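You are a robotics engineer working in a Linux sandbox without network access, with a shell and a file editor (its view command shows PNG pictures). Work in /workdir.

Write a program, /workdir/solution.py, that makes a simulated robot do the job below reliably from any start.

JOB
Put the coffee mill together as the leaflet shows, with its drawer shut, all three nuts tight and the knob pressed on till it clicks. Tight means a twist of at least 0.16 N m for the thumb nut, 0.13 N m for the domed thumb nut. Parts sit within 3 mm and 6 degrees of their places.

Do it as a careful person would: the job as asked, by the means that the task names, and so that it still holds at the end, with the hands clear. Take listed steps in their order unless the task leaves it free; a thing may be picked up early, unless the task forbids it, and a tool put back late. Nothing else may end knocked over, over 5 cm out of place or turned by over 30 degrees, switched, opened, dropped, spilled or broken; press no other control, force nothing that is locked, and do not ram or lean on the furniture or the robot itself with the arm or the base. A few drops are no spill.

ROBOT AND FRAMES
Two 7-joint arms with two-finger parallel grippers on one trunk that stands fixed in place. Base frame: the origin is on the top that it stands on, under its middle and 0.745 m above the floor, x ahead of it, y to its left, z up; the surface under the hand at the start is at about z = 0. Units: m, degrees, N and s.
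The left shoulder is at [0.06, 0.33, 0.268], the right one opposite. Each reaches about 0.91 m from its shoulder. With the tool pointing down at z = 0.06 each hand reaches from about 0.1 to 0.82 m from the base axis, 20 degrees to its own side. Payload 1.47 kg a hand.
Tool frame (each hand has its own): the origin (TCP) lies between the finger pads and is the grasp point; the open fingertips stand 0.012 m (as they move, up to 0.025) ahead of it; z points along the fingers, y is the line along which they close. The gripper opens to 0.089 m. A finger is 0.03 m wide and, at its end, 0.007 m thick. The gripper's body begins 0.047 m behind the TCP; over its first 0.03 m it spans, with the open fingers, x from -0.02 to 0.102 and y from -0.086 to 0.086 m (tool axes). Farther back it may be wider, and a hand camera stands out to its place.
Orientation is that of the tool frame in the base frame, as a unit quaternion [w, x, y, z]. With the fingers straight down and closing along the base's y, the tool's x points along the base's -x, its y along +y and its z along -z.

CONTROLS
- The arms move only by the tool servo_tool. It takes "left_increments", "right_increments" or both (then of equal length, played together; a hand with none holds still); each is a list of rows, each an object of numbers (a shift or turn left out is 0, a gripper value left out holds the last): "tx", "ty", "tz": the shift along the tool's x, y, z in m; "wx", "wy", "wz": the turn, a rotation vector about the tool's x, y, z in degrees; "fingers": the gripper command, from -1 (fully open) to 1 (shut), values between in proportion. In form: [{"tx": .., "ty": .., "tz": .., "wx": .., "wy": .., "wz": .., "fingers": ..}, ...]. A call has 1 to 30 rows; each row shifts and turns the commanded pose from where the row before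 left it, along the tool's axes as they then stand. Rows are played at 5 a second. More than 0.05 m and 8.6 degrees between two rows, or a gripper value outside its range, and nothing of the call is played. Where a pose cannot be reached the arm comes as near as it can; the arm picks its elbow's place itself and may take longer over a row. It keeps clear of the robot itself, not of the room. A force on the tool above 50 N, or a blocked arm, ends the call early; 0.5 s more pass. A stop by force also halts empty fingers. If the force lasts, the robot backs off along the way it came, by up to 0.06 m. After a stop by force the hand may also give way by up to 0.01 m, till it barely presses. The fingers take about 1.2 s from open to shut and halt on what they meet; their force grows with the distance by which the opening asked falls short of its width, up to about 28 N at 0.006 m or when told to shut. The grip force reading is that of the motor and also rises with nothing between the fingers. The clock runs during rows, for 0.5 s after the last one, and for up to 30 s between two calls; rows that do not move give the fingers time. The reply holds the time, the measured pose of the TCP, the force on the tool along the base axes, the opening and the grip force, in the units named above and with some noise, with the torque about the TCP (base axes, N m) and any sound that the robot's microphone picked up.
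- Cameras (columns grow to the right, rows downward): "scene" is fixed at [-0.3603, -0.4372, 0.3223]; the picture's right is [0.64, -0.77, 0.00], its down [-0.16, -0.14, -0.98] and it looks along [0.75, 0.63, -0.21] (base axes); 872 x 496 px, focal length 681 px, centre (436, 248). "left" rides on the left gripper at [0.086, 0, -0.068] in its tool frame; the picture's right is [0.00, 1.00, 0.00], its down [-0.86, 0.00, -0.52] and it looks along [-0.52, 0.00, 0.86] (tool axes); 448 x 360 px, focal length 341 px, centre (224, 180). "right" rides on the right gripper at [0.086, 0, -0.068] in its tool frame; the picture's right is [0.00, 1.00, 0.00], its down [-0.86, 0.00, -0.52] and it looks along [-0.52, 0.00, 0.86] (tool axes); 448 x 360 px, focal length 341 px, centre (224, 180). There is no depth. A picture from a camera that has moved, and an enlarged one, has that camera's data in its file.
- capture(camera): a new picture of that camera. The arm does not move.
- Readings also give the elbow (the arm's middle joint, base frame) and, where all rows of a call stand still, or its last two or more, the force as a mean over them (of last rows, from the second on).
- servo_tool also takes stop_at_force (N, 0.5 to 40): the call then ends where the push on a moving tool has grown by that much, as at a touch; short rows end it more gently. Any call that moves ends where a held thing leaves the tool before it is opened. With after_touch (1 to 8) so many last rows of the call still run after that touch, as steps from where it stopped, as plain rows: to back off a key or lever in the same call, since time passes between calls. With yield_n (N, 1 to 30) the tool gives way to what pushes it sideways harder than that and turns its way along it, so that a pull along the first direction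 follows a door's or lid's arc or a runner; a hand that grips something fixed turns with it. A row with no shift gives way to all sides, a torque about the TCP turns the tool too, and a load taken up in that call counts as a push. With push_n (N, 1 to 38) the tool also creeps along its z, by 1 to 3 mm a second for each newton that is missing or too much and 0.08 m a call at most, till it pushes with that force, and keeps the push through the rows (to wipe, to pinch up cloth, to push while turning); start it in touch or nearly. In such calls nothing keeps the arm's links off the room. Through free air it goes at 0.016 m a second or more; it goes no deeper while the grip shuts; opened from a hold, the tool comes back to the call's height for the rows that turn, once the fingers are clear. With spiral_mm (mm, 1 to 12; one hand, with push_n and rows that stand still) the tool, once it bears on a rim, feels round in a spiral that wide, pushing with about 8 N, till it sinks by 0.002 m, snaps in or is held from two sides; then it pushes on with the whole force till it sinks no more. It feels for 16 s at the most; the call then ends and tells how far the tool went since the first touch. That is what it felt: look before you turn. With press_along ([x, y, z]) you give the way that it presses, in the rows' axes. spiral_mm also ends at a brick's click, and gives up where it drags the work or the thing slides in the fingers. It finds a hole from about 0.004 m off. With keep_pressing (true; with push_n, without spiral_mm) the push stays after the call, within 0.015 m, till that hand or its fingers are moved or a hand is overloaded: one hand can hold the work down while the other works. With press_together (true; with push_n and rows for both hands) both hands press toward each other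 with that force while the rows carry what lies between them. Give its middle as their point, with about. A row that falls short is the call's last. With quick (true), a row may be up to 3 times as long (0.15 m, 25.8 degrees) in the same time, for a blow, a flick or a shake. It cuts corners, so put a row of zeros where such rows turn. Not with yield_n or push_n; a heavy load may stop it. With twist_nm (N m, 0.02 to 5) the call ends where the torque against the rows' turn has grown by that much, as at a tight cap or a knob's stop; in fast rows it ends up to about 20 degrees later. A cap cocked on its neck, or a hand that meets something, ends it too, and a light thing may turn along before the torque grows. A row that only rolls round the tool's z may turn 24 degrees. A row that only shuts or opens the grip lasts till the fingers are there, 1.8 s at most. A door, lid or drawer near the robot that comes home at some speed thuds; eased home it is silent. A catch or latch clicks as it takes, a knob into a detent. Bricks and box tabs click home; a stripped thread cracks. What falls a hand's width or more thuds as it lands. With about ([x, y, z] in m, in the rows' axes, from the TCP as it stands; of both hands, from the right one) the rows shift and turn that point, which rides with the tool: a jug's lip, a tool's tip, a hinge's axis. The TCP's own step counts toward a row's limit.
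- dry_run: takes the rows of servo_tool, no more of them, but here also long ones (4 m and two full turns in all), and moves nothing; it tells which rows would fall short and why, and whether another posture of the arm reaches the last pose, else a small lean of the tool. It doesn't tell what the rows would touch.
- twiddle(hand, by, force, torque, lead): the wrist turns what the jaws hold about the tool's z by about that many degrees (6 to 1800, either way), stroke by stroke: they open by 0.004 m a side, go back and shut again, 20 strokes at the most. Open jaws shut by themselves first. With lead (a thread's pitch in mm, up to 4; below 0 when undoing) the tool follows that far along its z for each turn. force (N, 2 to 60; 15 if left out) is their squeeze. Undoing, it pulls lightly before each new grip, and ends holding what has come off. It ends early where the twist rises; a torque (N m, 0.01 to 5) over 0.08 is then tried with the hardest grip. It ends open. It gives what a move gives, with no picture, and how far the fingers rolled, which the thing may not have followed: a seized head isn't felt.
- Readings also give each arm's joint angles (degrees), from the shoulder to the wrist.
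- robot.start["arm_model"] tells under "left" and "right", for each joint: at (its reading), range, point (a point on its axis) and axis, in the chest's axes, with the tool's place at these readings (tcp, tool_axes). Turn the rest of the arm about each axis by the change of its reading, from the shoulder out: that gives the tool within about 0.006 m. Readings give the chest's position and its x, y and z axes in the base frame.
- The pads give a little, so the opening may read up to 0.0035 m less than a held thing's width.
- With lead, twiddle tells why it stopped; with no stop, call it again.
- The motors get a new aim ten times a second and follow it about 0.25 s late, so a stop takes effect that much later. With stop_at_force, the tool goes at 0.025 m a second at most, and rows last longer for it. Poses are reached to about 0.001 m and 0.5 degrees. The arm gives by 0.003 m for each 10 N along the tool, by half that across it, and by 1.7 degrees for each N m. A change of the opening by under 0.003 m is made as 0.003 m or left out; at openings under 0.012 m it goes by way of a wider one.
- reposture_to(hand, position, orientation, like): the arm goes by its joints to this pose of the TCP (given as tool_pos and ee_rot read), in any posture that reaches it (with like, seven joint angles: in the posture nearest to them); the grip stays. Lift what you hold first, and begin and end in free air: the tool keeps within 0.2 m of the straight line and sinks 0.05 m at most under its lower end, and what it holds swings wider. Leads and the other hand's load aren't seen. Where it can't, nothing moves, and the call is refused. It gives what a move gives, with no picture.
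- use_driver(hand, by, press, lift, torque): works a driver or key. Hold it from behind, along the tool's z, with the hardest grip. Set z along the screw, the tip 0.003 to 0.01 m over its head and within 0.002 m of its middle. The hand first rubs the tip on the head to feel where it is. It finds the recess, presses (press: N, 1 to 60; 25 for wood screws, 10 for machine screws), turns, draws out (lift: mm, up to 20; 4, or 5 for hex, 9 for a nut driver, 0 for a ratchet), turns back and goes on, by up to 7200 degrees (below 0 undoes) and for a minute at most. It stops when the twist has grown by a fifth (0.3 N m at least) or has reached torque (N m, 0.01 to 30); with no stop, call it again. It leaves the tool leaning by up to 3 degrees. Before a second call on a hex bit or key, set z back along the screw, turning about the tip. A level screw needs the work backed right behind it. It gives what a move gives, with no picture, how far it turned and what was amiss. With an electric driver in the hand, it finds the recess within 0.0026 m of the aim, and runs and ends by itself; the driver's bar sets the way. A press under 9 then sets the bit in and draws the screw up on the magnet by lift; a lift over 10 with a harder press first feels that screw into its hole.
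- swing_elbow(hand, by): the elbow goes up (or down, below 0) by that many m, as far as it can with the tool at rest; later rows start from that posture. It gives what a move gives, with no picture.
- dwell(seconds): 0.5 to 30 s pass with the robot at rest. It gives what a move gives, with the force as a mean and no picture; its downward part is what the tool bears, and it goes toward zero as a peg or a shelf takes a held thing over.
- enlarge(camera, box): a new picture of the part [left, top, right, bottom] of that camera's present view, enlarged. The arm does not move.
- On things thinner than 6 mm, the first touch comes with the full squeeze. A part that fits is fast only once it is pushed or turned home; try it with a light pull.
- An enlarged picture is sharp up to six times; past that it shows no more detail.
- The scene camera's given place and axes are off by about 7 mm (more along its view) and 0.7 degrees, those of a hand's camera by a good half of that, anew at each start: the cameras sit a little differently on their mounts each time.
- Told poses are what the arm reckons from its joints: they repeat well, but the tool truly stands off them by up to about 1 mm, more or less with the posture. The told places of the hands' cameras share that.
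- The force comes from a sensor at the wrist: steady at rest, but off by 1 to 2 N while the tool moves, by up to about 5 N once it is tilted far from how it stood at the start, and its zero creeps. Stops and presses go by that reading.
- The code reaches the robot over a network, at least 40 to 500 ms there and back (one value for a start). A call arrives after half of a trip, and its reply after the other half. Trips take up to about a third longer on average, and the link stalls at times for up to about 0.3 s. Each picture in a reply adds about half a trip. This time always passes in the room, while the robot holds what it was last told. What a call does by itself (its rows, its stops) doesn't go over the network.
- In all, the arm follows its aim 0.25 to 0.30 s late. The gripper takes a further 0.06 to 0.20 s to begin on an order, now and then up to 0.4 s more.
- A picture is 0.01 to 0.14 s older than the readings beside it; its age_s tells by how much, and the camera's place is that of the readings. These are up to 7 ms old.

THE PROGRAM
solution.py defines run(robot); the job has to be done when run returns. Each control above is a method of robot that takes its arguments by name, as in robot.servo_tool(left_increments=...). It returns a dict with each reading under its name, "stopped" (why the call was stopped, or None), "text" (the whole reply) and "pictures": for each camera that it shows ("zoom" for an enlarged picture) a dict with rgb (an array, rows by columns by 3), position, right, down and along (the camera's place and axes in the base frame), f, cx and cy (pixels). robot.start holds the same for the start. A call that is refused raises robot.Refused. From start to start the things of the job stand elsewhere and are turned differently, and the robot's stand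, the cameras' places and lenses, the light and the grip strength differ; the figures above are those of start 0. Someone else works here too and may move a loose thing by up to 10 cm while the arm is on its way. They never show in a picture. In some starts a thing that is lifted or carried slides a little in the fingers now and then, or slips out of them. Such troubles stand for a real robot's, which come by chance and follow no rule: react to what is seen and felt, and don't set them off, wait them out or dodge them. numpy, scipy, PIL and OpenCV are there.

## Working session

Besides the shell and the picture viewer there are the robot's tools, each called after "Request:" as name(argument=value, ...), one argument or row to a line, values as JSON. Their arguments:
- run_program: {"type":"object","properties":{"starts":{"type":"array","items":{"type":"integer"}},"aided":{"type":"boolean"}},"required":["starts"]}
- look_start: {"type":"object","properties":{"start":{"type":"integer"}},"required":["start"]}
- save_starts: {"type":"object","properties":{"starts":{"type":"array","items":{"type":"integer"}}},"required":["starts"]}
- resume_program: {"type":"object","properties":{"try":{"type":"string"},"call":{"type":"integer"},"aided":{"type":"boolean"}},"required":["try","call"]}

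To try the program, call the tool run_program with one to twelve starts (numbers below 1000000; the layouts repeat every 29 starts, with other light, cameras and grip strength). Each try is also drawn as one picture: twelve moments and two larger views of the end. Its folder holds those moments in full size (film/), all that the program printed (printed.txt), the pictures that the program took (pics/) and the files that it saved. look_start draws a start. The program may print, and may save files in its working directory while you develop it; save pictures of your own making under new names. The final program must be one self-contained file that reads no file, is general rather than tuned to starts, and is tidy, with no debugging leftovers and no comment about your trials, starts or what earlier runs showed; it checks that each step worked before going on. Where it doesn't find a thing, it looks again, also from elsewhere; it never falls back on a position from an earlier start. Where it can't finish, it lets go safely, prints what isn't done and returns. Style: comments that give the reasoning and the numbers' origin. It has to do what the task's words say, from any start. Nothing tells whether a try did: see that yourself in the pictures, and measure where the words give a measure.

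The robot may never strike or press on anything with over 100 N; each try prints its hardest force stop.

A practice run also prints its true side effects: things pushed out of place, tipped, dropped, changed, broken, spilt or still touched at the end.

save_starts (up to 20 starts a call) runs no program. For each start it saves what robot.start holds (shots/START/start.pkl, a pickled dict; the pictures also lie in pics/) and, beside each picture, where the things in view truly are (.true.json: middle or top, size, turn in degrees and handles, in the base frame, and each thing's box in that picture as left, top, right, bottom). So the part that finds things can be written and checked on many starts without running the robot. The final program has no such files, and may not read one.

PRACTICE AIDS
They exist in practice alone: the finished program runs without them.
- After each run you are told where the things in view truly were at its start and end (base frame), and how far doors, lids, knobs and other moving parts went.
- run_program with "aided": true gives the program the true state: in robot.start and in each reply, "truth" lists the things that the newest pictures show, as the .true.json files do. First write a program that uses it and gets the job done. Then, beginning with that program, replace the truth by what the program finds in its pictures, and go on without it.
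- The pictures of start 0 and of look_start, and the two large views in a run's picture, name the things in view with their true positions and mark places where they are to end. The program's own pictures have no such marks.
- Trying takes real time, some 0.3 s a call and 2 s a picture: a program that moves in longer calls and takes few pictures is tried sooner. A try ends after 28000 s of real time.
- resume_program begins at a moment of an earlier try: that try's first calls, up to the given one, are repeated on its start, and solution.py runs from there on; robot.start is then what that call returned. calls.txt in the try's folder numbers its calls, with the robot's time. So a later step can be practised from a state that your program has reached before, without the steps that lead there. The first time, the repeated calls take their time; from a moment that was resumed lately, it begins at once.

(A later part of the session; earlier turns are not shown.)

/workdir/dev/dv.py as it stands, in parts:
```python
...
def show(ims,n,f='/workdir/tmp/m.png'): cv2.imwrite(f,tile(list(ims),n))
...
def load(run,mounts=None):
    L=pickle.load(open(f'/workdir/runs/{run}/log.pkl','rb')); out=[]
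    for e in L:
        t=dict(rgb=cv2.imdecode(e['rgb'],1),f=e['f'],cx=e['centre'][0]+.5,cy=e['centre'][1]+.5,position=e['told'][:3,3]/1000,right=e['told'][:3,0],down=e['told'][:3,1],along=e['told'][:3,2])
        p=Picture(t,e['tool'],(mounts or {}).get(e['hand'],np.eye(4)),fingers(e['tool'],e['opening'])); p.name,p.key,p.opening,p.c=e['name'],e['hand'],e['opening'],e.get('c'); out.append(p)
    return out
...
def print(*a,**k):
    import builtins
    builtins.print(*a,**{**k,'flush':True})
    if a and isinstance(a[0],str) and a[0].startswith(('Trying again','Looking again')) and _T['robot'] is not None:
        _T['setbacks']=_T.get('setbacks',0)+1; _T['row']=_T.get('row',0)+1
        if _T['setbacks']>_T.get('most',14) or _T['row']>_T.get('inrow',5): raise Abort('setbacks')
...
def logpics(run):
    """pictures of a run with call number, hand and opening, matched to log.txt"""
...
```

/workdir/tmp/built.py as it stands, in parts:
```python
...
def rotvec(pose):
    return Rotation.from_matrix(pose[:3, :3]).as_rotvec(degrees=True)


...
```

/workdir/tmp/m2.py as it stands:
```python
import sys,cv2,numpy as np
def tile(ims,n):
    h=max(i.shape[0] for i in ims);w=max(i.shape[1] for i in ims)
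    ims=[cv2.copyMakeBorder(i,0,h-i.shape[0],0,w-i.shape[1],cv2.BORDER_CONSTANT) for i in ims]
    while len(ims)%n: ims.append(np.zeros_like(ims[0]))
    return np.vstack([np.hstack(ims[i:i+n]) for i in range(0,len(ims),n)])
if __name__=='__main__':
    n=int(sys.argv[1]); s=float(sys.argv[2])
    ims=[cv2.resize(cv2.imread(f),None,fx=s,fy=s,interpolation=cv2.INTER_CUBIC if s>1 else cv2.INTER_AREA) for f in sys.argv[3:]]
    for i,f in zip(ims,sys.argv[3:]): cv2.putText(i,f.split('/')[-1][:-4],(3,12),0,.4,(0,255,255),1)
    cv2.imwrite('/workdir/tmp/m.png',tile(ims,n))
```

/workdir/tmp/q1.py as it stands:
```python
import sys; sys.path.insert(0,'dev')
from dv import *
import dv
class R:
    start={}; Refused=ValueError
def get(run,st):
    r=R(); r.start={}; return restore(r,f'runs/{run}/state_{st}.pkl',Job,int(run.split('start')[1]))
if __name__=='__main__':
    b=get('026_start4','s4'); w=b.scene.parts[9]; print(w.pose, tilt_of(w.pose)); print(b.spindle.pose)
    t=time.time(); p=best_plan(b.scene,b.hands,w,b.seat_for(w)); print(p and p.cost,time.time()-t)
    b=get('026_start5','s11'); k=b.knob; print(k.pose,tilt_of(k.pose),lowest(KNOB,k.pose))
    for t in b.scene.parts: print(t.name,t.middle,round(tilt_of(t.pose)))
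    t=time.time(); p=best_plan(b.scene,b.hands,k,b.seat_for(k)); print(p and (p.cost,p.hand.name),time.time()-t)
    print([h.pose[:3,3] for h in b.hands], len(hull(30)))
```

View /workdir/runs/030_start31/film.png

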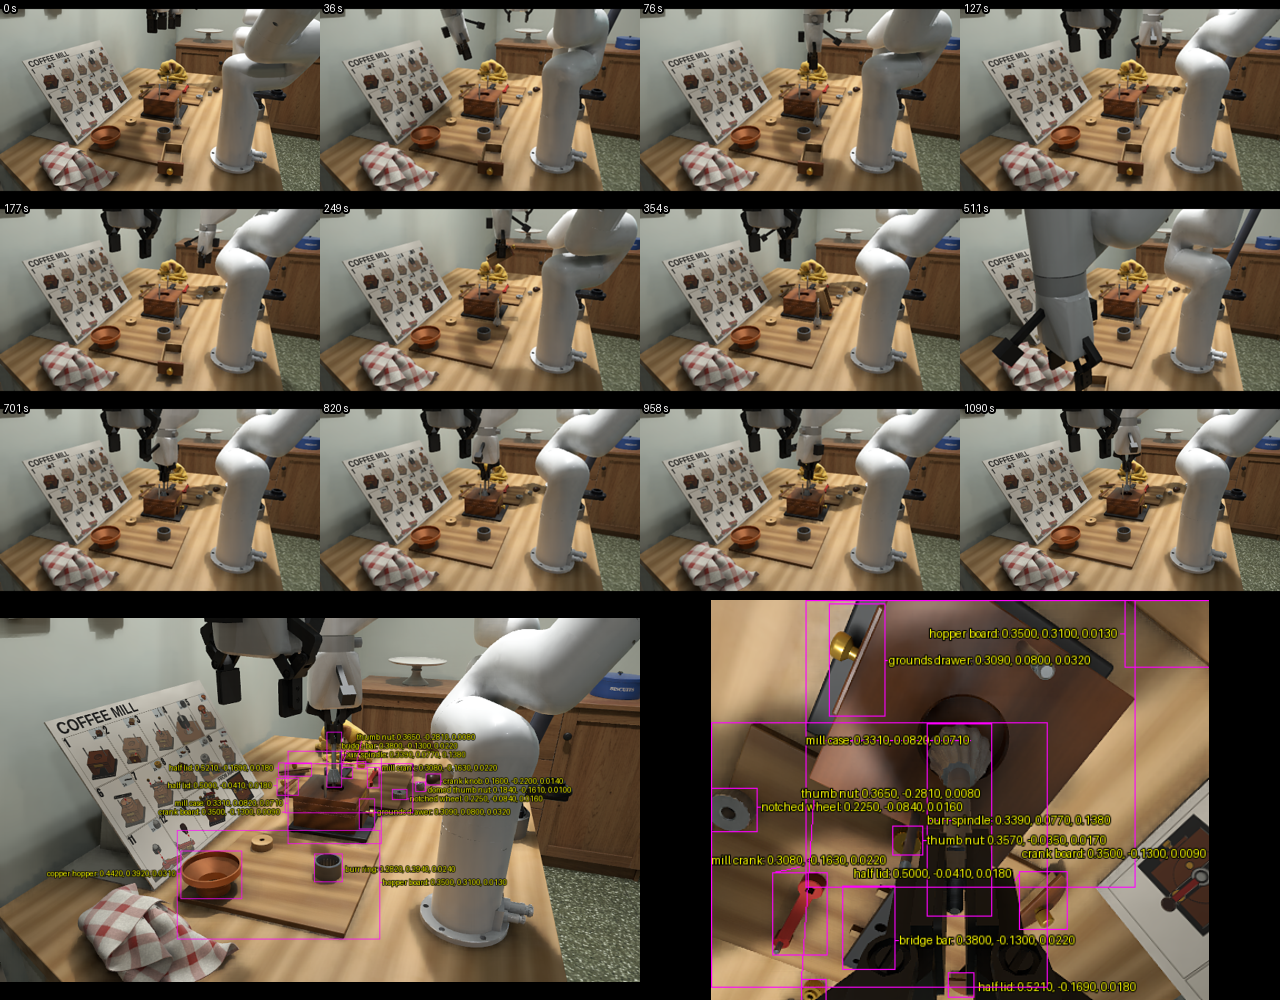

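```bash
cd /workdir; R=runs/030_start31; python3 tmp/m2.py 3 1 $R/v24.jpg $R/v25.jpg $R/v26.jpg $R/v29.jpg $R/v31.jpg $R/v40.jpg; for s in 32; do grep -v "candidate" runs/030_start$s/printed.txt | cut -c1-220 | sed -n 1,215p | grep -v "felt round" ; done
```

```text
#43 refused [[ -24.1  -37.6   -0.4  133.1   -0.3   84.7 -134.5]
 [  78.6    1.1    0.   116.6    0.1   62.3  -71.5]] 
#44 refused [[ -24.1  -37.6   -0.4  133.1   -0.3   84.7 -134.5]
 [  78.6    0.8    0.   115.8    0.1   63.4  -71.5]] 
#45 refused [[ -24.1  -37.6   -0.4  133.1   -0.3   84.7 -134.5]
 [  78.6   -0.5    0.   111.5    0.1   69.   -71.5]] 
#62 mount right [ 2.4  1.3 -2.1] [-0.8  0.1  0.3] [347.6  89.5   0. ] 0.77 
#71 mount left [ 0.8  1.3 -1. ] [0.2 0.3 0. ] [347.3  90.4   0. ] 0.76 
drawer ([214.0, 397.0, 30.0], 1); spindle ([491.0, 205.0, 56.0], 0); burr ring ([262.0, 268.0, 24.0], 0); hopper ([424.0, 365.0, 31.0], 0); bridge bar ([380.0, -131.0, 22.0], 2); thumb nut ([244.0, -40.0, 17.0], 0); thum
=== saved found at call 156  t=227.3 cpu=39
real 264 MB 403
#156 to seat drawer 1.5 tilt 30 
#156 plan drawer left 1.5 tilt 29 grip [33.3  0.  32.3] 14 
#167 before pick 0.64 [-0.  -1.4 -1.5] 0.0 [v1]
#175 gripped False 55.9 56 [-0.1 -0.6  0.4] 
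#176 in hand 0.62 [-0.1 -0.   0.6] [-0.   0.6 -0. ] [v2]
#182 in hand 0.67 [0.1 0.  0. ] [ 0.1  0.3 -0.1] [v3]
#189 case 0.79 [ 0.3 -0.   0.3] 0.17 [v4]
#189 base case 0.0 [0. 0. 0.] 0.0 [v5]
#190 in hand 0.68 [0.1 0.  0. ] [ 0.1  0.3 -0.1] [v6]
#195 plinth [-0.3 -0.3 -2. ] [-0.8 -0.5  0.3] 
#200 slid [-0.  -0.1 -0.7] [-0.7 -0.6  0.2] 
#209 pushed left [-0.4  0.5 -1. ] [-1.1 -0.4  0.1] 
#222 case 0.76 [-0.2 -0.6 -0.3] -0.15 [v7]
#222 inspect drawer 0.77 [-0.4 -1.4  0. ] 0.4 [('case', [340, 90, 71], -90.0), ('drawer', [318, 89, 32], -90.0)] [v8]
=== saved s0 at call 223  t=326.1 cpu=41
real 392 MB 403
#223 to seat spindle 0.0 tilt 0 
#223 plan spindle left 0.0 tilt 0 grip [-0.   0.  81.8] 14 
#233 before pick 0.74 [-0.2  0.1  0.4] 0.0 [v9]
#241 gripped False 10.0 9.8 [-0.3 -0.6  0.1] 
#242 in hand 0.7 [0.1 0.  0.3] [-0.2  0.3  0.1] [v10]
#248 in hand 0.69 [-0.4  0.   0.2] [-0.  -0.4  0. ] [v11]
#258 case 0.82 [-0.1  0.4  0. ] -0.01 [v12]
#258 base case 0.81 [-0.1 -0.1  0.1] 0.0 [v13]
#259 in hand 0.71 [-0.4  0.   0.2] [-0.  -0.4 -0. ] [v14]
#263 in hand 0.7 [-0.2  0.   0.1] [ 0.  -0.4 -0. ] [v15]
#268 fed True [0.2 0.  0.3] 
#274 case 0.82 [-0.2 -0.1 -0.1] -0.05 [v16]
#274 inspect spindle 0.67 [-0.2 -0.5  1.3] 0.0 [('case', [340, 90, 71], -90.0), ('spindle', [348, 90, 109], 149.0)] [v17]
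=== saved s1 at call 275  t=387.8 cpu=43
real 468 MB 403
#275 to seat burr ring 3.5 tilt 30 
#275 plan burr ring left 3.5 tilt 30 grip [-1.2  0.  44. ] 14 
#288 before pick 0.93 [-0.  -0.5  0.2] 0.0 [v18]
#296 gripped False 45.5 46 [-0.2 -0.7  0.7] 
#297 in hand 0.86 [-0.1 -0.1 -0.1] [ 0.2 -0.1 -0.2] [v19]
#303 in hand 0.93 [-0.1  0.1 -0. ] [-0.  -0.2  0.1] [v20]
#313 case 0.89 [0.2 0.1 0.3] -0.01 [v21]
#313 base case 0.91 [-0.   0.1  0. ] 0.0 [v22]
#314 in hand 0.93 [-0.1  0.1  0. ] [-0.  -0.1  0.1] [v23]
#320 in hand 0.91 [ 0.1  0.  -0.1] [ 0.  0. -0.] [v24]
#322 fed True [ 0.3  0.  -0.7] 
#334 case 0.82 [-0.2 -0.2 -0.1] 0.05 [v25]
#334 inspect burr ring 0.89 [ 0.3 -0.  -0.3] 0.0 [('case', [340, 90, 71], -90.0), ('ring', [348, 90, 80], 15.0)] [v26]
=== saved s2 at call 335  t=472.2 cpu=56
real 593 MB 403
#335 to seat hopper 1.1 tilt 0 
#335 plan hopper left 1.1 tilt 0 grip [ 0.  43.4 57.6] 14 
#348 before pick 0.85 [-0.3 -0.5  0.5] 0.0 [v27]
#356 gripped False 5.6 5.2 [ 0.2 -0.1 -0.1] 
#357 in hand 0.81 [ 0.4 -0.6 -0.1] [-0.  -0.3 -0. ] [v28]
#363 in hand 0.75 [0.  0.  0.6] [0.3 0.1 0. ] [v29]
#373 case 0.8 [0.4 0.3 0.1] -0.07 [v30]
#373 base case 0.79 [0.  0.  0.2] -0.0 [v31]
#374 in hand 0.75 [-0.1  0.   0.7] [0.3 0.1 0. ] [v32]
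#380 in hand 0.75 [0.  0.  0.7] [0.3 0.1 0. ] [v33]
#385 fed True [-0.  -0.2  0. ] 
#397 case 0.79 [ 0.2 -0.  -0.2] 0.07 [v34]
#397 inspect hopper 0.91 [ 1.   0.6 -0.2] 0.0 [('case', [340, 90, 71], -90.0), ('hopper', [349, 91, 101], -25.0), ('board', [350, 310, 13], -90.0)] [v35]
=== saved s3 at call 398  t=549.6 cpu=60
real 703 MB 403
#398 to seat bridge bar 0.2 tilt 0 
#398 plan bridge bar right 0.2 tilt 2 grip [ 0.   0.  22.3] 14 
#412 before pick 0.88 [-0.2  0.1 -0.2] 2.3 [v36]
#417 gripped False 21.8 22 [-0.4 -0.1 -0.5] 
#418 in hand 0.83 [ 0.1  0.  -0.1] [-0.4 -0.1 -0.1] [v37]
#424 in hand 0.86 [-0.   0.   0.4] [ 0.  -0.4 -0.1] [v38]
#434 case 0.82 [-0.4 -0.6 -0.1] -0.07 [v39]
#434 base case 0.79 [ 0.  -0.1  0.1] -0.0 [v40]
#435 in hand 0.87 [-0.   0.   0.4] [ 0.  -0.5 -0.1] [v41]
#441 in hand 0.86 [-0.1  0.   0.6] [ 0.  -0.6 -0.1] [v42]
#446 fed True [-0.2  0.   0.1] 
#460 case 0.84 [-0.2 -0.1  0. ] 0.04 [v43]
#460 inspect bridge bar 0.8 [-0.1  0.2 -0.4] 1.8 [('case', [340, 90, 71], -90.0), ('bar', [348, 91, 126], -90.0)] [v44]
=== saved s4 at call 461  t=622.7 cpu=62
real 823 MB 403
#461 to seat thumb nut 0.9 tilt 0 
#461 plan thumb nut right 0.9 tilt 0 grip [-0.   0.  28.9] 14 
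#474 before pick 0.89 [ 0.2 -0.2  0.9] 0.0 [v45]
#482 gripped False 23.7 23.2 [-1.1 -0.3 -0.4] 
#483 in hand 0.93 [ 0.1 -0.   0.4] [-0.2  0.5  0. ] [v46]
#487 in hand 0.93 [-0.2 -0.   0.2] [-0.  -0.3 -0. ] [v47]
#497 case 0.78 [ 0.5 -0.2  0.4] -0.05 [v48]
#497 base case 0.77 [ 0.  -0.1  0. ] 0.0 [v49]
#498 in hand 0.93 [-0.3 -0.   0.3] [-0.  -0.3 -0. ] [v50]
#504 in hand 0.95 [-0.2 -0.   0.2] [ 0.  -0.3  0. ] [v51]
#509 fed True [-0.2  0.2 -0.2] 
#521 before turning 0.87 [ 0.9 -0.4  5. ] 0.0 [v52]
#528 twiddle the twist at the wrist rose to the torque asked for [ 0.2 -0.2 -2.4] 107 35.2 [ 0.  -0.6  0. ] ['fingers rolled: 614.0', 'strokes: 9'] [('case', [340, 90, 71], -90.0), ('nut', [348, 35, 141], 14.0), ('nut', 
#539 case 0.84 [-0.6  1.2 -0.6] 0.01 [v53]
#539 inspect thumb nut 0.87 [ 0.1 -0.3  3.9] 0.1 [('case', [340, 90, 71], -90.0), ('nut', [348, 35, 141], 14.0), ('nut', [225, -102, 17], -124.0), ('nut', [337, -102, 20], -33.0)] [v54]
#546 case 0.8 [ 0.  -0.2  0.3] -0.02 [v55]
#546 inspect thumb nut 0.92 [ 0.1 -0.1  3.9] 0.1 [('case', [340, 90, 71], -90.0), ('nut', [348, 35, 141], 14.0), ('nut', [225, -102, 17], -124.0), ('nut', [337, -102, 20], -33.0)] [v56]
Trying again, as the thumb nut doesn't sit right.
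#555 before turning 0.86 [-0.  -0.3  4.1] 0.0 [v57]
#562 twiddle None [-0.  -1.  -1.1] -59 35.9 [ 0.1 -0.8 -0.1] ['fingers rolled: 720.0', 'strokes: 5'] [('case', [340, 90, 71], -90.0), ('nut', [348, 35, 139], 14.0), ('nut', [225, -102, 17], -124.0), ('nut', [337, -102, 2
#565 twiddle None [ 0.3 -0.5 -2.7] -75 35.9 [ 0.1 -0.6  0.2] ['fingers rolled: 556.0', 'strokes: 4'] [('case', [340, 90, 71], -90.0), ('nut', [348, 35, 138], 179.0), ('nut', [225, -102, 17], -124.0), ('nut', [337, -102, 
#576 case 0.77 [ 0.1  0.  -0.4] 0.13 [v58]
#576 inspect thumb nut 0.86 [ 0.1 -0.2  0.8] 0.1 [('case', [340, 90, 71], -90.0), ('nut', [348, 35, 138], 179.0), ('nut', [225, -102, 17], -124.0), ('nut', [337, -102, 20], -33.0)] [v59]
=== saved s5 at call 577  t=920.9 cpu=68
real 1407 MB 403
#577 to seat thumb nut 0.9 tilt 0 
#577 plan thumb nut left 0.9 tilt 0 grip [-0.   0.  28.9] 14 
#589 before pick 0.87 [0.1 0.4 0.8] 0.0 [v60]
#597 gripped False 24.1 23.2 [-0.1 -0.7  0.3] 
#598 in hand 0.93 [-0.1  0.   0.4] [-0.   1.2  0.1] [v61]
#604 in hand 0.93 [-0.9  0.   0.9] [ 0.  -0.6  0. ] [v62]
#614 case 0.84 [ 0.1 -0.2  0.1] -0.04 [v63]
#614 base case 0.87 [-0.   0.   0.1] 0.0 [v64]
#615 in hand 0.93 [-0.9  0.   0.9] [ 0.  -0.6  0. ] [v65]
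#621 in hand 0.94 [-0.6  0.   0.6] [ 0.  -0.4 -0. ] [v66]
#622 fed True [-0.2 -0.2  0.7] 
#634 before turning 0.89 [-0.4 -0.5  6.4] 0.0 [v67]
#641 twiddle None [ 0.6  0.1 -2.3] -60 35.5 [-0.5 -0.4 -0.5] ['fingers rolled: 720.0', 'strokes: 5'] [('case', [340, 90, 71], -90.0), ('nut', [348, 35, 138], 178.0), ('nut', [348, 145, 141], -167.0), ('nut', [337, -102, 
#646 twiddle None [ 0.8 -0.1 -4.2] -32 35.5 [-0.5 -0.4 -0.4] ['fingers rolled: 720.0', 'strokes: 6'] [('case', [340, 90, 71], -90.0), ('nut', [348, 35, 138], 178.0), ('nut', [348, 145, 139], -168.0), ('nut', [337, -102, 
#651 twiddle None [ 0.2  0.5 -6.9] -59 35.5 [-0.5 -0.3 -0.6] ['fingers rolled: 720.0', 'strokes: 5'] [('case', [340, 90, 71], -90.0), ('nut', [348, 35, 138], 178.0), ('nut', [348, 145, 137], -166.0), ('nut', [337, -102, 
#656 twiddle the twist at the wrist rose to the torque asked for [ 0.8  0.2 -7.3] -66 35.5 [-0.2 -0.2 -0.5] ['fingers rolled: 86.0', 'strokes: 3'] [('case', [340, 90, 71], -90.0), ('nut', [348, 35, 138], 179.0), ('nut', 
#667 case 0.86 [ 0.4 -0.6  0.4] -0.08 [v68]
#667 inspect thumb nut 0.86 [ 0.1 -0.1 -0.5] 0.1 [('case', [340, 90, 71], -90.0), ('nut', [348, 35, 138], 179.0), ('nut', [348, 145, 137], 99.0), ('nut', [337, -102, 20], -33.0)] [v69]
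#678 before turning 0.9 [ 0.8 -0.2  0.2] 0.0 [v70]
#685 twiddle the twist at the wrist rose to the torque asked for [ 0.3 -0.3  0. ] 13 35.5 [ 0.2 -0.6  0.1] ['fingers rolled: 146.0', 'strokes: 3'] [('case', [340, 90, 71], -90.0), ('nut', [348, 35, 137], 13.0), ('nut', [
#696 case 0.78 [-0.   0.4  0.2] 0.02 [v71]
#696 inspect thumb nut 0.89 [0.  0.  0.3] 0.1 [('case', [340, 90, 71], -90.0), ('nut', [348, 35, 137], 13.0), ('nut', [348, 145, 137], 99.0), ('nut', [337, -102, 20], -33.0)] [v72]
#706 case 0.78 [-0.1  0.1 -0.1] -0.02 [v73]
#706 inspect thumb nut 0.9 [-0.7  1.2 -1.1] 0.1 [('case', [340, 90, 71], -90.0), ('nut', [348, 35, 137], 13.0), ('nut', [348, 145, 137], 99.0), ('nut', [337, -102, 20], -33.0)] [v74]
=== saved s6 at call 707  t=1267.5 cpu=74
real 2112 MB 403
#707 to seat half lid 0.7 tilt 0 
#707 plan half lid right 0.7 tilt 0 grip [33.  -0.  38.9] 14 
#720 before pick 0.82 [ 0.  -0.   0.8] 0.0 [v75]
#728 gripped False 14.1 13.8 [-0.2 -0.4 -0.3] 
#729 in hand 0.76 [ 0.1  0.1 -0.1] [-0.   0.3 -0.2] [v76]
#733 in hand 0.78 [ 0.2 -0.  -0.1] [ 0.1 -0.1  0.1] [v77]
#745 case 0.72 [ 0.1 -0.5 -0.1] 0.1 [v78]
#745 base hopper 0.9 [0.  0.2 0.3] -0.0 [v79]
#745 base bridge bar 0.82 [-0.9  0.2  0.4] -0.38 [v80]
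#746 in hand 0.8 [ 0.2 -0.  -0.1] [ 0.1 -0.1  0.1] [v81]
#752 in hand 0.77 [ 0.5 -0.  -0.5] [-0.   0.6  0.4] [v82]
#757 fed True [-0.3  0.5 -0.2] 
#769 case 0.75 [0.  0.  0.1] -0.01 [v83]
#769 inspect half lid 0.81 [-0.2  0.9 -0.1] 0.2 [('case', [340, 90, 71], -90.0), ('lid', [377, 92, 129], -90.0), ('lid', [498, -235, 20], -27.0)] [v84]
=== saved s7 at call 770  t=1349.8 cpu=82
real 2240 MB 431
#770 to seat half lid 1.0 tilt 0 
#770 plan half lid right 1.0 tilt 15 grip [33.  -0.  38.9] 14 
#782 before pick 0.82 [0.6 0.  0.9] 14.6 [v85]
#790 gripped False 14.1 13.8 [-0.1 -0.2 -0.3] 
#791 in hand 0.78 [-0.2  0.3  1. ] [ 0.4 -0.5  0.4] [v86]
#797 in hand 0.81 [ 0.1 -0.  -0. ] [-0.1  0.1  0.1] [v87]
#809 case 0.77 [-0.  -0.1 -0.3] -0.01 [v88]
#809 base hopper 0.9 [-0.2  0.  -0.2] -0.0 [v89]
#809 base bridge bar 0.73 [ 0.7  0.3 -0.1] 0.58 [v90]
#810 in hand 0.81 [ 0.2  0.  -0.1] [-0.1  0.1  0.1] [v91]
#816 in hand 0.8 [ 0.4 -0.  -0.5] [-0.  -0.7  0.2] [v92]
#821 fed True [-0.5  0.1  8.2] 
#823 in hand 0.84 [ 0.2  0.  -0.4] [-0.1 -3.4 -0. ] [v93]
#857 in hand 0.81 [ 0.8 -0.  -0.8] [-0.1 -0.6  0.4] [v94]
#894 in hand 0.76 [ 0.6 -0.  -0.5] [0.  1.8 0.1] [v95]
Trying again, as the half lid doesn't go on.
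#918 to seat half lid 2.2 tilt 0 
#921 in hand 0.77 [ 0.6  0.  -0. ] [ 0.1 -1.4 -0.7] [v96]
#933 case 0.79 [-0.3 -0.  -0. ] -0.04 [v97]
#933 base hopper 0.91 [ 0.2 -0.  -0.1] 0.0 [v98]
#933 base bridge bar 0.72 [ 0.4 -0.1 -0.4] 0.07 [v99]
#934 in hand 0.78 [0.5 0.1 0.1] [ 0.1 -1.5 -0.7] [v100]
#940 in hand 0.77 [0.5 0.  0. ] [ 0.1 -2.1 -0.4] [v101]
#945 fed True [ 0.   0.7 14.8] 
#947 in hand 0.68 [ 0.1 -0.   0.5] [-0.  -2.3  0. ] [v102]
#982 in hand 0.49 [-0.5 -0.   0. ] [-0.   0.7  0.2] [v103]
#983 in hand 0.68 [-0.1  0.  -4.2] [  0.  -13.1  -0.3] [v104]
Trying again, as the half lid doesn't go on.
#984 to seat half lid 4.2 tilt 0 
#987 in hand 0.42 [-0.4 -0.  -0.1] [-0.   0.8  0. ] [v105]
#988 in hand 0.73 [-0.4  0.  -3.8] [  0.  -13.2  -0.7] [v106]
#1002 case 0.88 [-0.1  0.   0.1] 0.0 [v107]
#1002 base hopper 0.88 [ 0.1 -0.   0. ] -0.0 [v108]
#1002 base bridge bar 0.84 [-0.  -0.1 -0.3] -0.08 [v109]
#1003 in hand 0.63 [0.  0.  0.1] [ 0.1 -0.3 -0.1] [v110]
#1009 in hand 0.62 [ 0.2  0.  -0.1] [ 0.  -1.  -0.4] [v111]
#1014 fed True [ 0.   0.8 16.1] 
#1016 in hand 0.62 [0.  0.  0.1] [ 0.  -1.6 -0.4] [v112]
```

View /workdir/tmp/m.png

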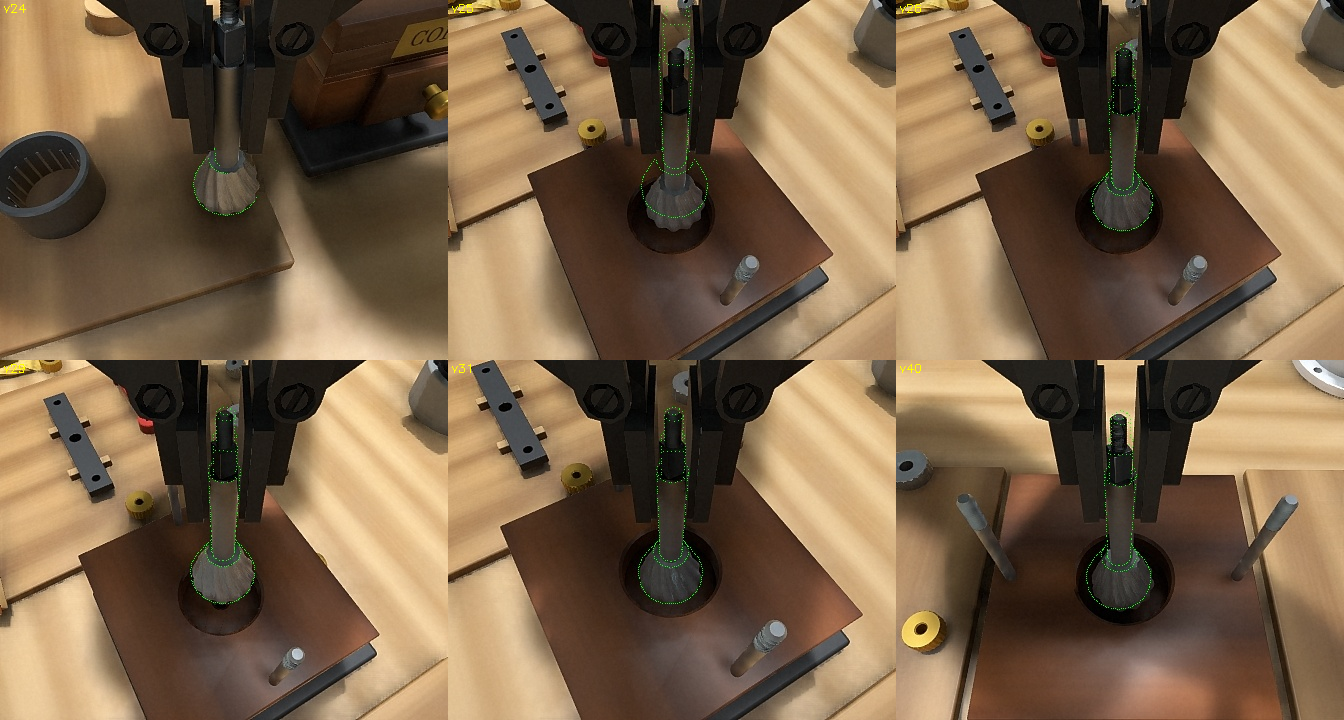

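```bash
cd /workdir; R=runs/030_start32; ls $R | head -30 | tr '\n' ' '; ls $R/pics | sed -n 100,106p; python3 tmp/m2.py 3 1 $R/v86.jpg $R/v91.jpg $R/v92.jpg $R/v93.jpg $R/v94.jpg $R/v102.jpg $R/v82.jpg $R/v81.jpg $R/v76.jpg; grep -A24 "^#821 fed" $R/printed.txt | cut -c1-120; tail -3 $R/calls.txt | cut -c1-400
```

```text
calls.txt film film.png log.txt pics printed.txt solution.py state_found.pkl state_s0.pkl state_s1.pkl state_s2.pkl state_s3.pkl state_s4.pkl state_s5.pkl state_s6.pkl state_s7.pkl v1.jpg v10.jpg v100.jpg v101.jpg v102.jpg v103.jpg v104.jpg v105.jpg v106.jpg v107.jpg v108.jpg v109.jpg v11.jpg v110.jpg 1064_zoom.png
1070_zoom.json
1070_zoom.png
1077_zoom.json
1077_zoom.png
107_zoom.json
107_zoom.png
#821 fed True [-0.5  0.1  8.2] 
#823 in hand 0.84 [ 0.2  0.  -0.4] [-0.1 -3.4 -0. ] [v93]
#828 felt round [0.  1.2 0. ] 0.0 [-0.2  2.2  7.7] [-0.8 -0.9  0.4] 
#831 felt round [-0.  -1.2  0. ] 0.0 [-0.5 -0.2  7.7] [-0.8 -0.6 -0.3] 
#837 felt round [1.2 0.  0. ] 0.0 [1.5 0.8 9. ] [-0.8 -0.3 -0.2] 
#843 felt round [-1.2  0.   0. ] 0.0 [0.1 0.6 7.7] [ 0.9 -0.4 -0.8] 
#849 felt round [0. 0. 0.] 1.37 [0.4 0.2 8.4] [-1.1 -0.8 -0.7] 
#855 felt round [0. 0. 0.] -1.37 [ 0.4 -0.   8.8] [-1.1 -0.4  0.1] 
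#857 in hand 0.81 [ 0.8 -0.  -0.8] [-0.1 -0.6  0.4] [v94]
#862 felt round [1.6 1.6 0. ] 0.0 [1.9 2.2 8.8] [-1.2 -1.   0. ] 
#868 felt round [-1.6 -1.6  0. ] 0.0 [-1.5 -1.3  7.9] [-0.8 -0.5  0. ] 
#874 felt round [-1.6  1.6  0. ] 0.0 [-0.   2.1  7.4] [ 0.5 -0.6 -0.6] 
#880 felt round [ 1.6 -1.6  0. ] 0.0 [ 1.1 -0.7  8.3] [-0.6 -0.6  0.3] 
#886 felt round [0.  2.2 0. ] 0.0 [0.3 2.4 7.3] [ 0.2 -0.3 -0.5] 
#892 felt round [-0.  -2.2  0. ] 0.0 [ 0.2 -2.4  7.7] [ 0.  -0.3 -0.9] 
#894 in hand 0.76 [ 0.6 -0.  -0.5] [0.  1.8 0.1] [v95]
#899 felt round [2.2 0.  0. ] 0.0 [ 2.4 -0.4  9.7] [-1.8 -0.2 -0.1] 
#905 felt round [-2.2  0.   0. ] 0.0 [-1.8  0.1  8. ] [-0.1  0.2 -0.1] 
#911 felt round [0. 0. 0.] 2.51 [-0.3  0.3  7. ] [-1.3 -0.3 -0.9] 
#917 felt round [0. 0. 0.] -2.51 [-0.2  0.4  7.6] [-1.  -0.3 -0.7] 
Trying again, as the half lid doesn't go on.
#918 to seat half lid 2.2 tilt 0 
#921 in hand 0.77 [ 0.6  0.  -0. ] [ 0.1 -1.4 -0.7] [v96]
#933 case 0.79 [-0.3 -0.  -0. ] -0.04 [v97]
#933 base hopper 0.91 [ 0.2 -0.  -0.1] 0.0 [v98]
1069 1742.8 s enlarge
1070 1744.7 s reposture_to
1071 1744.9 s enlarge
```

View /workdir/tmp/m.png

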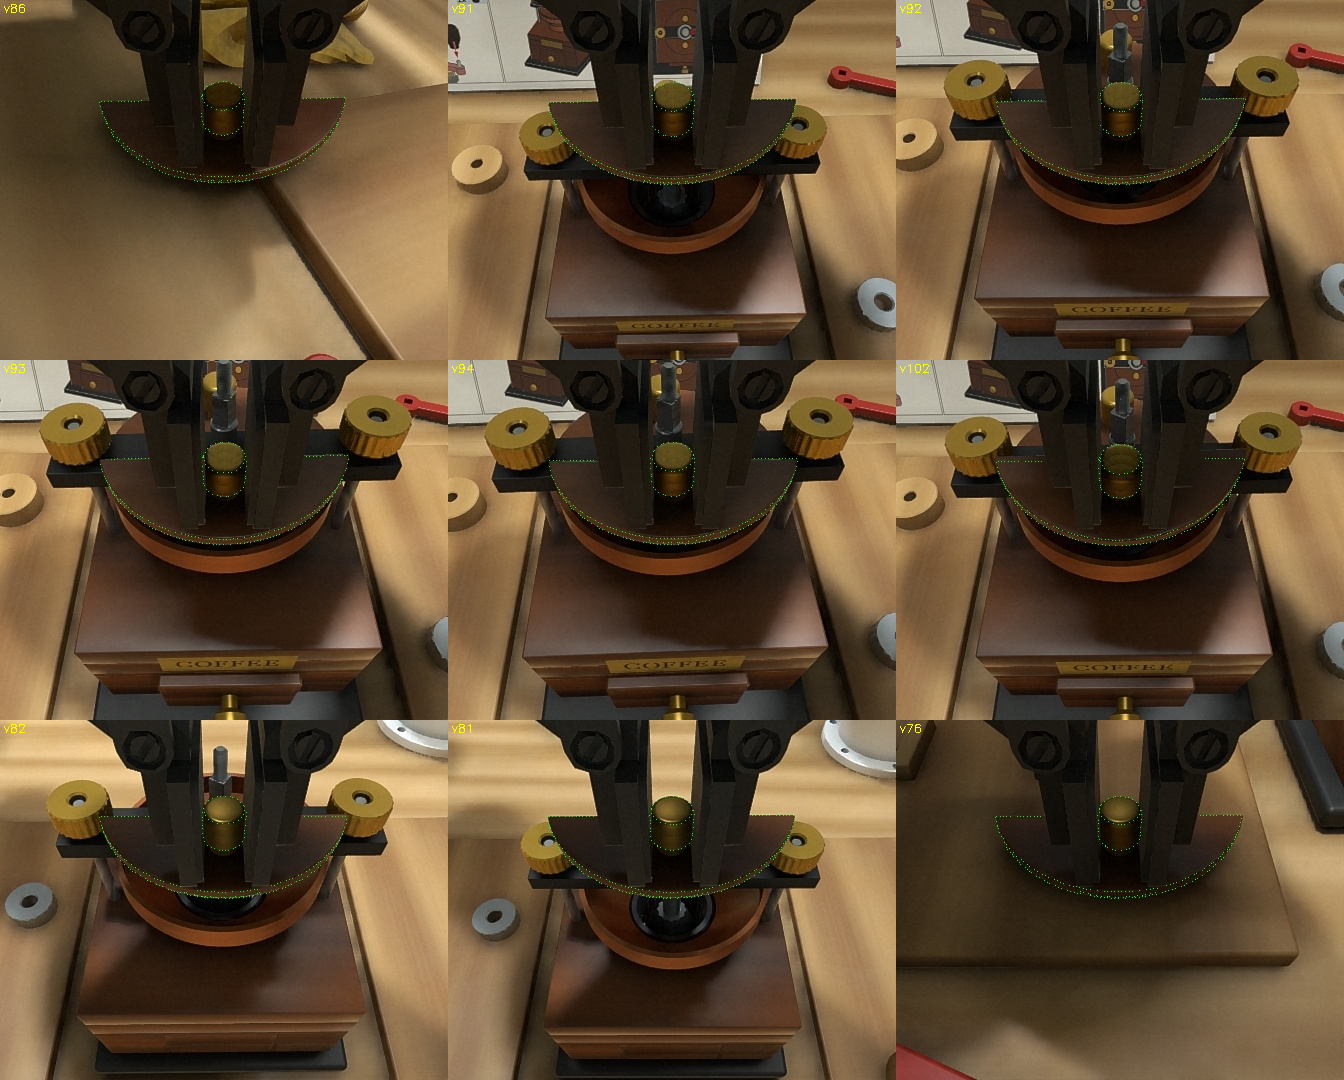

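```bash
cd /workdir; cat > tmp/q6.py <<'E'
import sys; sys.path.insert(0,'tmp')
from q1 import *
import glob
run='030_start32'; st=pickle.load(open(f'runs/{run}/state_s7.pkl','rb'))
L=logpics(run)
ims=[]
for n in (823,857,894,947):
    im=cv2.imread(L[n][0]); im=np.clip(255*(im/255.)**.55,0,255).astype(np.uint8)[::-1,::-1]
    ims.append(cv2.resize(im[30:230,20:428],None,fx=2,fy=2,interpolation=cv2.INTER_CUBIC))
show(ims,2)
case=st['case']
for (T,d),p in zip(st['parts'],kit()):
    if d is not None: print(p.name,(inv(case)@T)[:3,3],rotvec(inv(case)@T))
E
python3 tmp/q6.py; ls runs/030_start32/film; grep "^#82[0-3] " runs/030_start32/log.txt | cut -c1-900
```

```text
drawer [-64.38  -1.13  12.05] [-0.    0.01 -0.43]
spindle [-0.2  -0.53 53.89] [-0.01 -0.   44.65]
burr ring [ 0.33 -0.05 65.97] [  -0.     -0.04 -179.69]
hopper [ 1.03  0.72 80.14] [ -0.05   0.01 -29.89]
bridge bar [ -1.08   0.4  122.01] [ 0.16  1.77 -0.26]
thumb nut [  0.01 -54.99 130.28] [ -0.02   0.08 134.7 ]
thumb nut [ -0.65  56.21 128.87] [-0.06  0.03 45.09]
half lid [ -0.26   1.7  114.83] [-0.07  0.   -0.45]
00_0s.png
01_51s.png
02_93s.png
03_162s.png
04_229s.png
05_360s.png
06_496s.png
07_788s.png
08_961s.png
09_1250s.png
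10_1460s.png
11_1745s.png
#820 servo_tool {'right_increments': '3 rows', 'stop_at_force': 7.0} stopped=None | t: 1411.8 | left_tool_pos: [0.3195, 0.4497, 0.33] | left_ee_rot: [-0.002, -0.574, 0.819, 0.001] | left_wrist_force: [0.5, -0.6, 0.0] | left_mean force: [0.48, -0.51, -0.03] | left_wrist_torque: [0.09, 0.06, 0.03] | left_gripper_width: 0.0355 | left_gripper_force: 0.1 | left_joint angles: [-23.9, -37.7, -0.6, 133.0, -0.4, 84.8, -134.2] | left_elbow: [-0.0661, 0.2751, 0.532] | right_tool_pos: [0.3148, 0.091, 0.1731] | right_ee_rot: [0.001, 0.0, 1.0, 0.006] | right_wrist_force: [-0.3, -0.6, -0.9] | right_mean force: [-0.4, -0.59, -0.75] | right_wrist_torque: [0.1, -0.03, -0.02] | right_gripper_width: 0.0137 | right_gripper_force: 27.7 | right_joint angles: [56.0, 7.1, 2.8, 117.9, -0.1, 54.3, -121.2] | right_elbow: [0.1071, -0.255, 0.5521] | right joints allow a turn about the tool's z of: [300.0, -50.0] | ch
#821 servo_tool {'right_increments': '8 rows', 'stop_at_force': 4.0} stopped=stopped in row 6 (right hand): the force on the tool changed by as much as was asked; the commanded pose now lies on the row's line, as far along as the tool got | t: 1413.8 | left_tool_pos: [0.3195, 0.4497, 0.33] | left_ee_rot: [-0.002, -0.574, 0.819, 0.001] | left_wrist_force: [0.4, -0.5, 0.0] | left_wrist_torque: [0.08, 0.05, 0.03] | left_gripper_width: 0.0355 | left_gripper_force: 0.1 | left_joint angles: [-23.9, -37.7, -0.6, 133.0, -0.4, 84.8, -134.2] | left_elbow: [-0.0661, 0.2751, 0.532] | right_tool_pos: [0.3148, 0.0908, 0.1625] | right_ee_rot: [0.002, 0.0, 1.0, 0.005] | right_wrist_force: [-0.9, -0.8, 0.1] | right_wrist_torque: [0.02, -0.01, -0.01] | right_gripper_width: 0.0141 | right_gripper_force: 27.4 | right_joint angles: [55.9, 8.0, 3.0, 118.8, -0.3, 52.7, -121.0] | right_elbow: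 [0.11, -0.252, 0.5
#822 servo_tool {'right_increments': '3 rows'} stopped=None | t: 1415.1 | left_tool_pos: [0.3195, 0.4497, 0.33] | left_ee_rot: [-0.002, -0.574, 0.819, 0.001] | left_wrist_force: [0.4, -0.5, 0.0] | left_mean force: [0.46, -0.5, 0.01] | left_wrist_torque: [0.08, 0.06, 0.03] | left_gripper_width: 0.0355 | left_gripper_force: 0.1 | left_joint angles: [-23.9, -37.7, -0.6, 133.0, -0.4, 84.8, -134.2] | left_elbow: [-0.0661, 0.2751, 0.532] | right_tool_pos: [0.3155, 0.0903, 0.165] | right_ee_rot: [0.001, 0.005, 1.0, 0.005] | right_wrist_force: [-2.0, -1.0, -1.3] | right_mean force: [-1.86, -0.87, -1.33] | right_wrist_torque: [0.09, -0.03, -0.02] | right_gripper_width: 0.0141 | right_gripper_force: 27.4 | right_joint angles: [55.8, 7.8, 2.9, 118.5, -0.2, 53.2, -120.7] | right_elbow: [0.1092, -0.2531, 0.551] | right joints allow a turn about the tool's z of: [300.0, -50.0] | chest position: [-0.00
#823 enlarge {'camera': 'right', 'box': [22, 45, 414, 360]} stopped=None | 1.14 times; it has an f, cx and cy of its own
```

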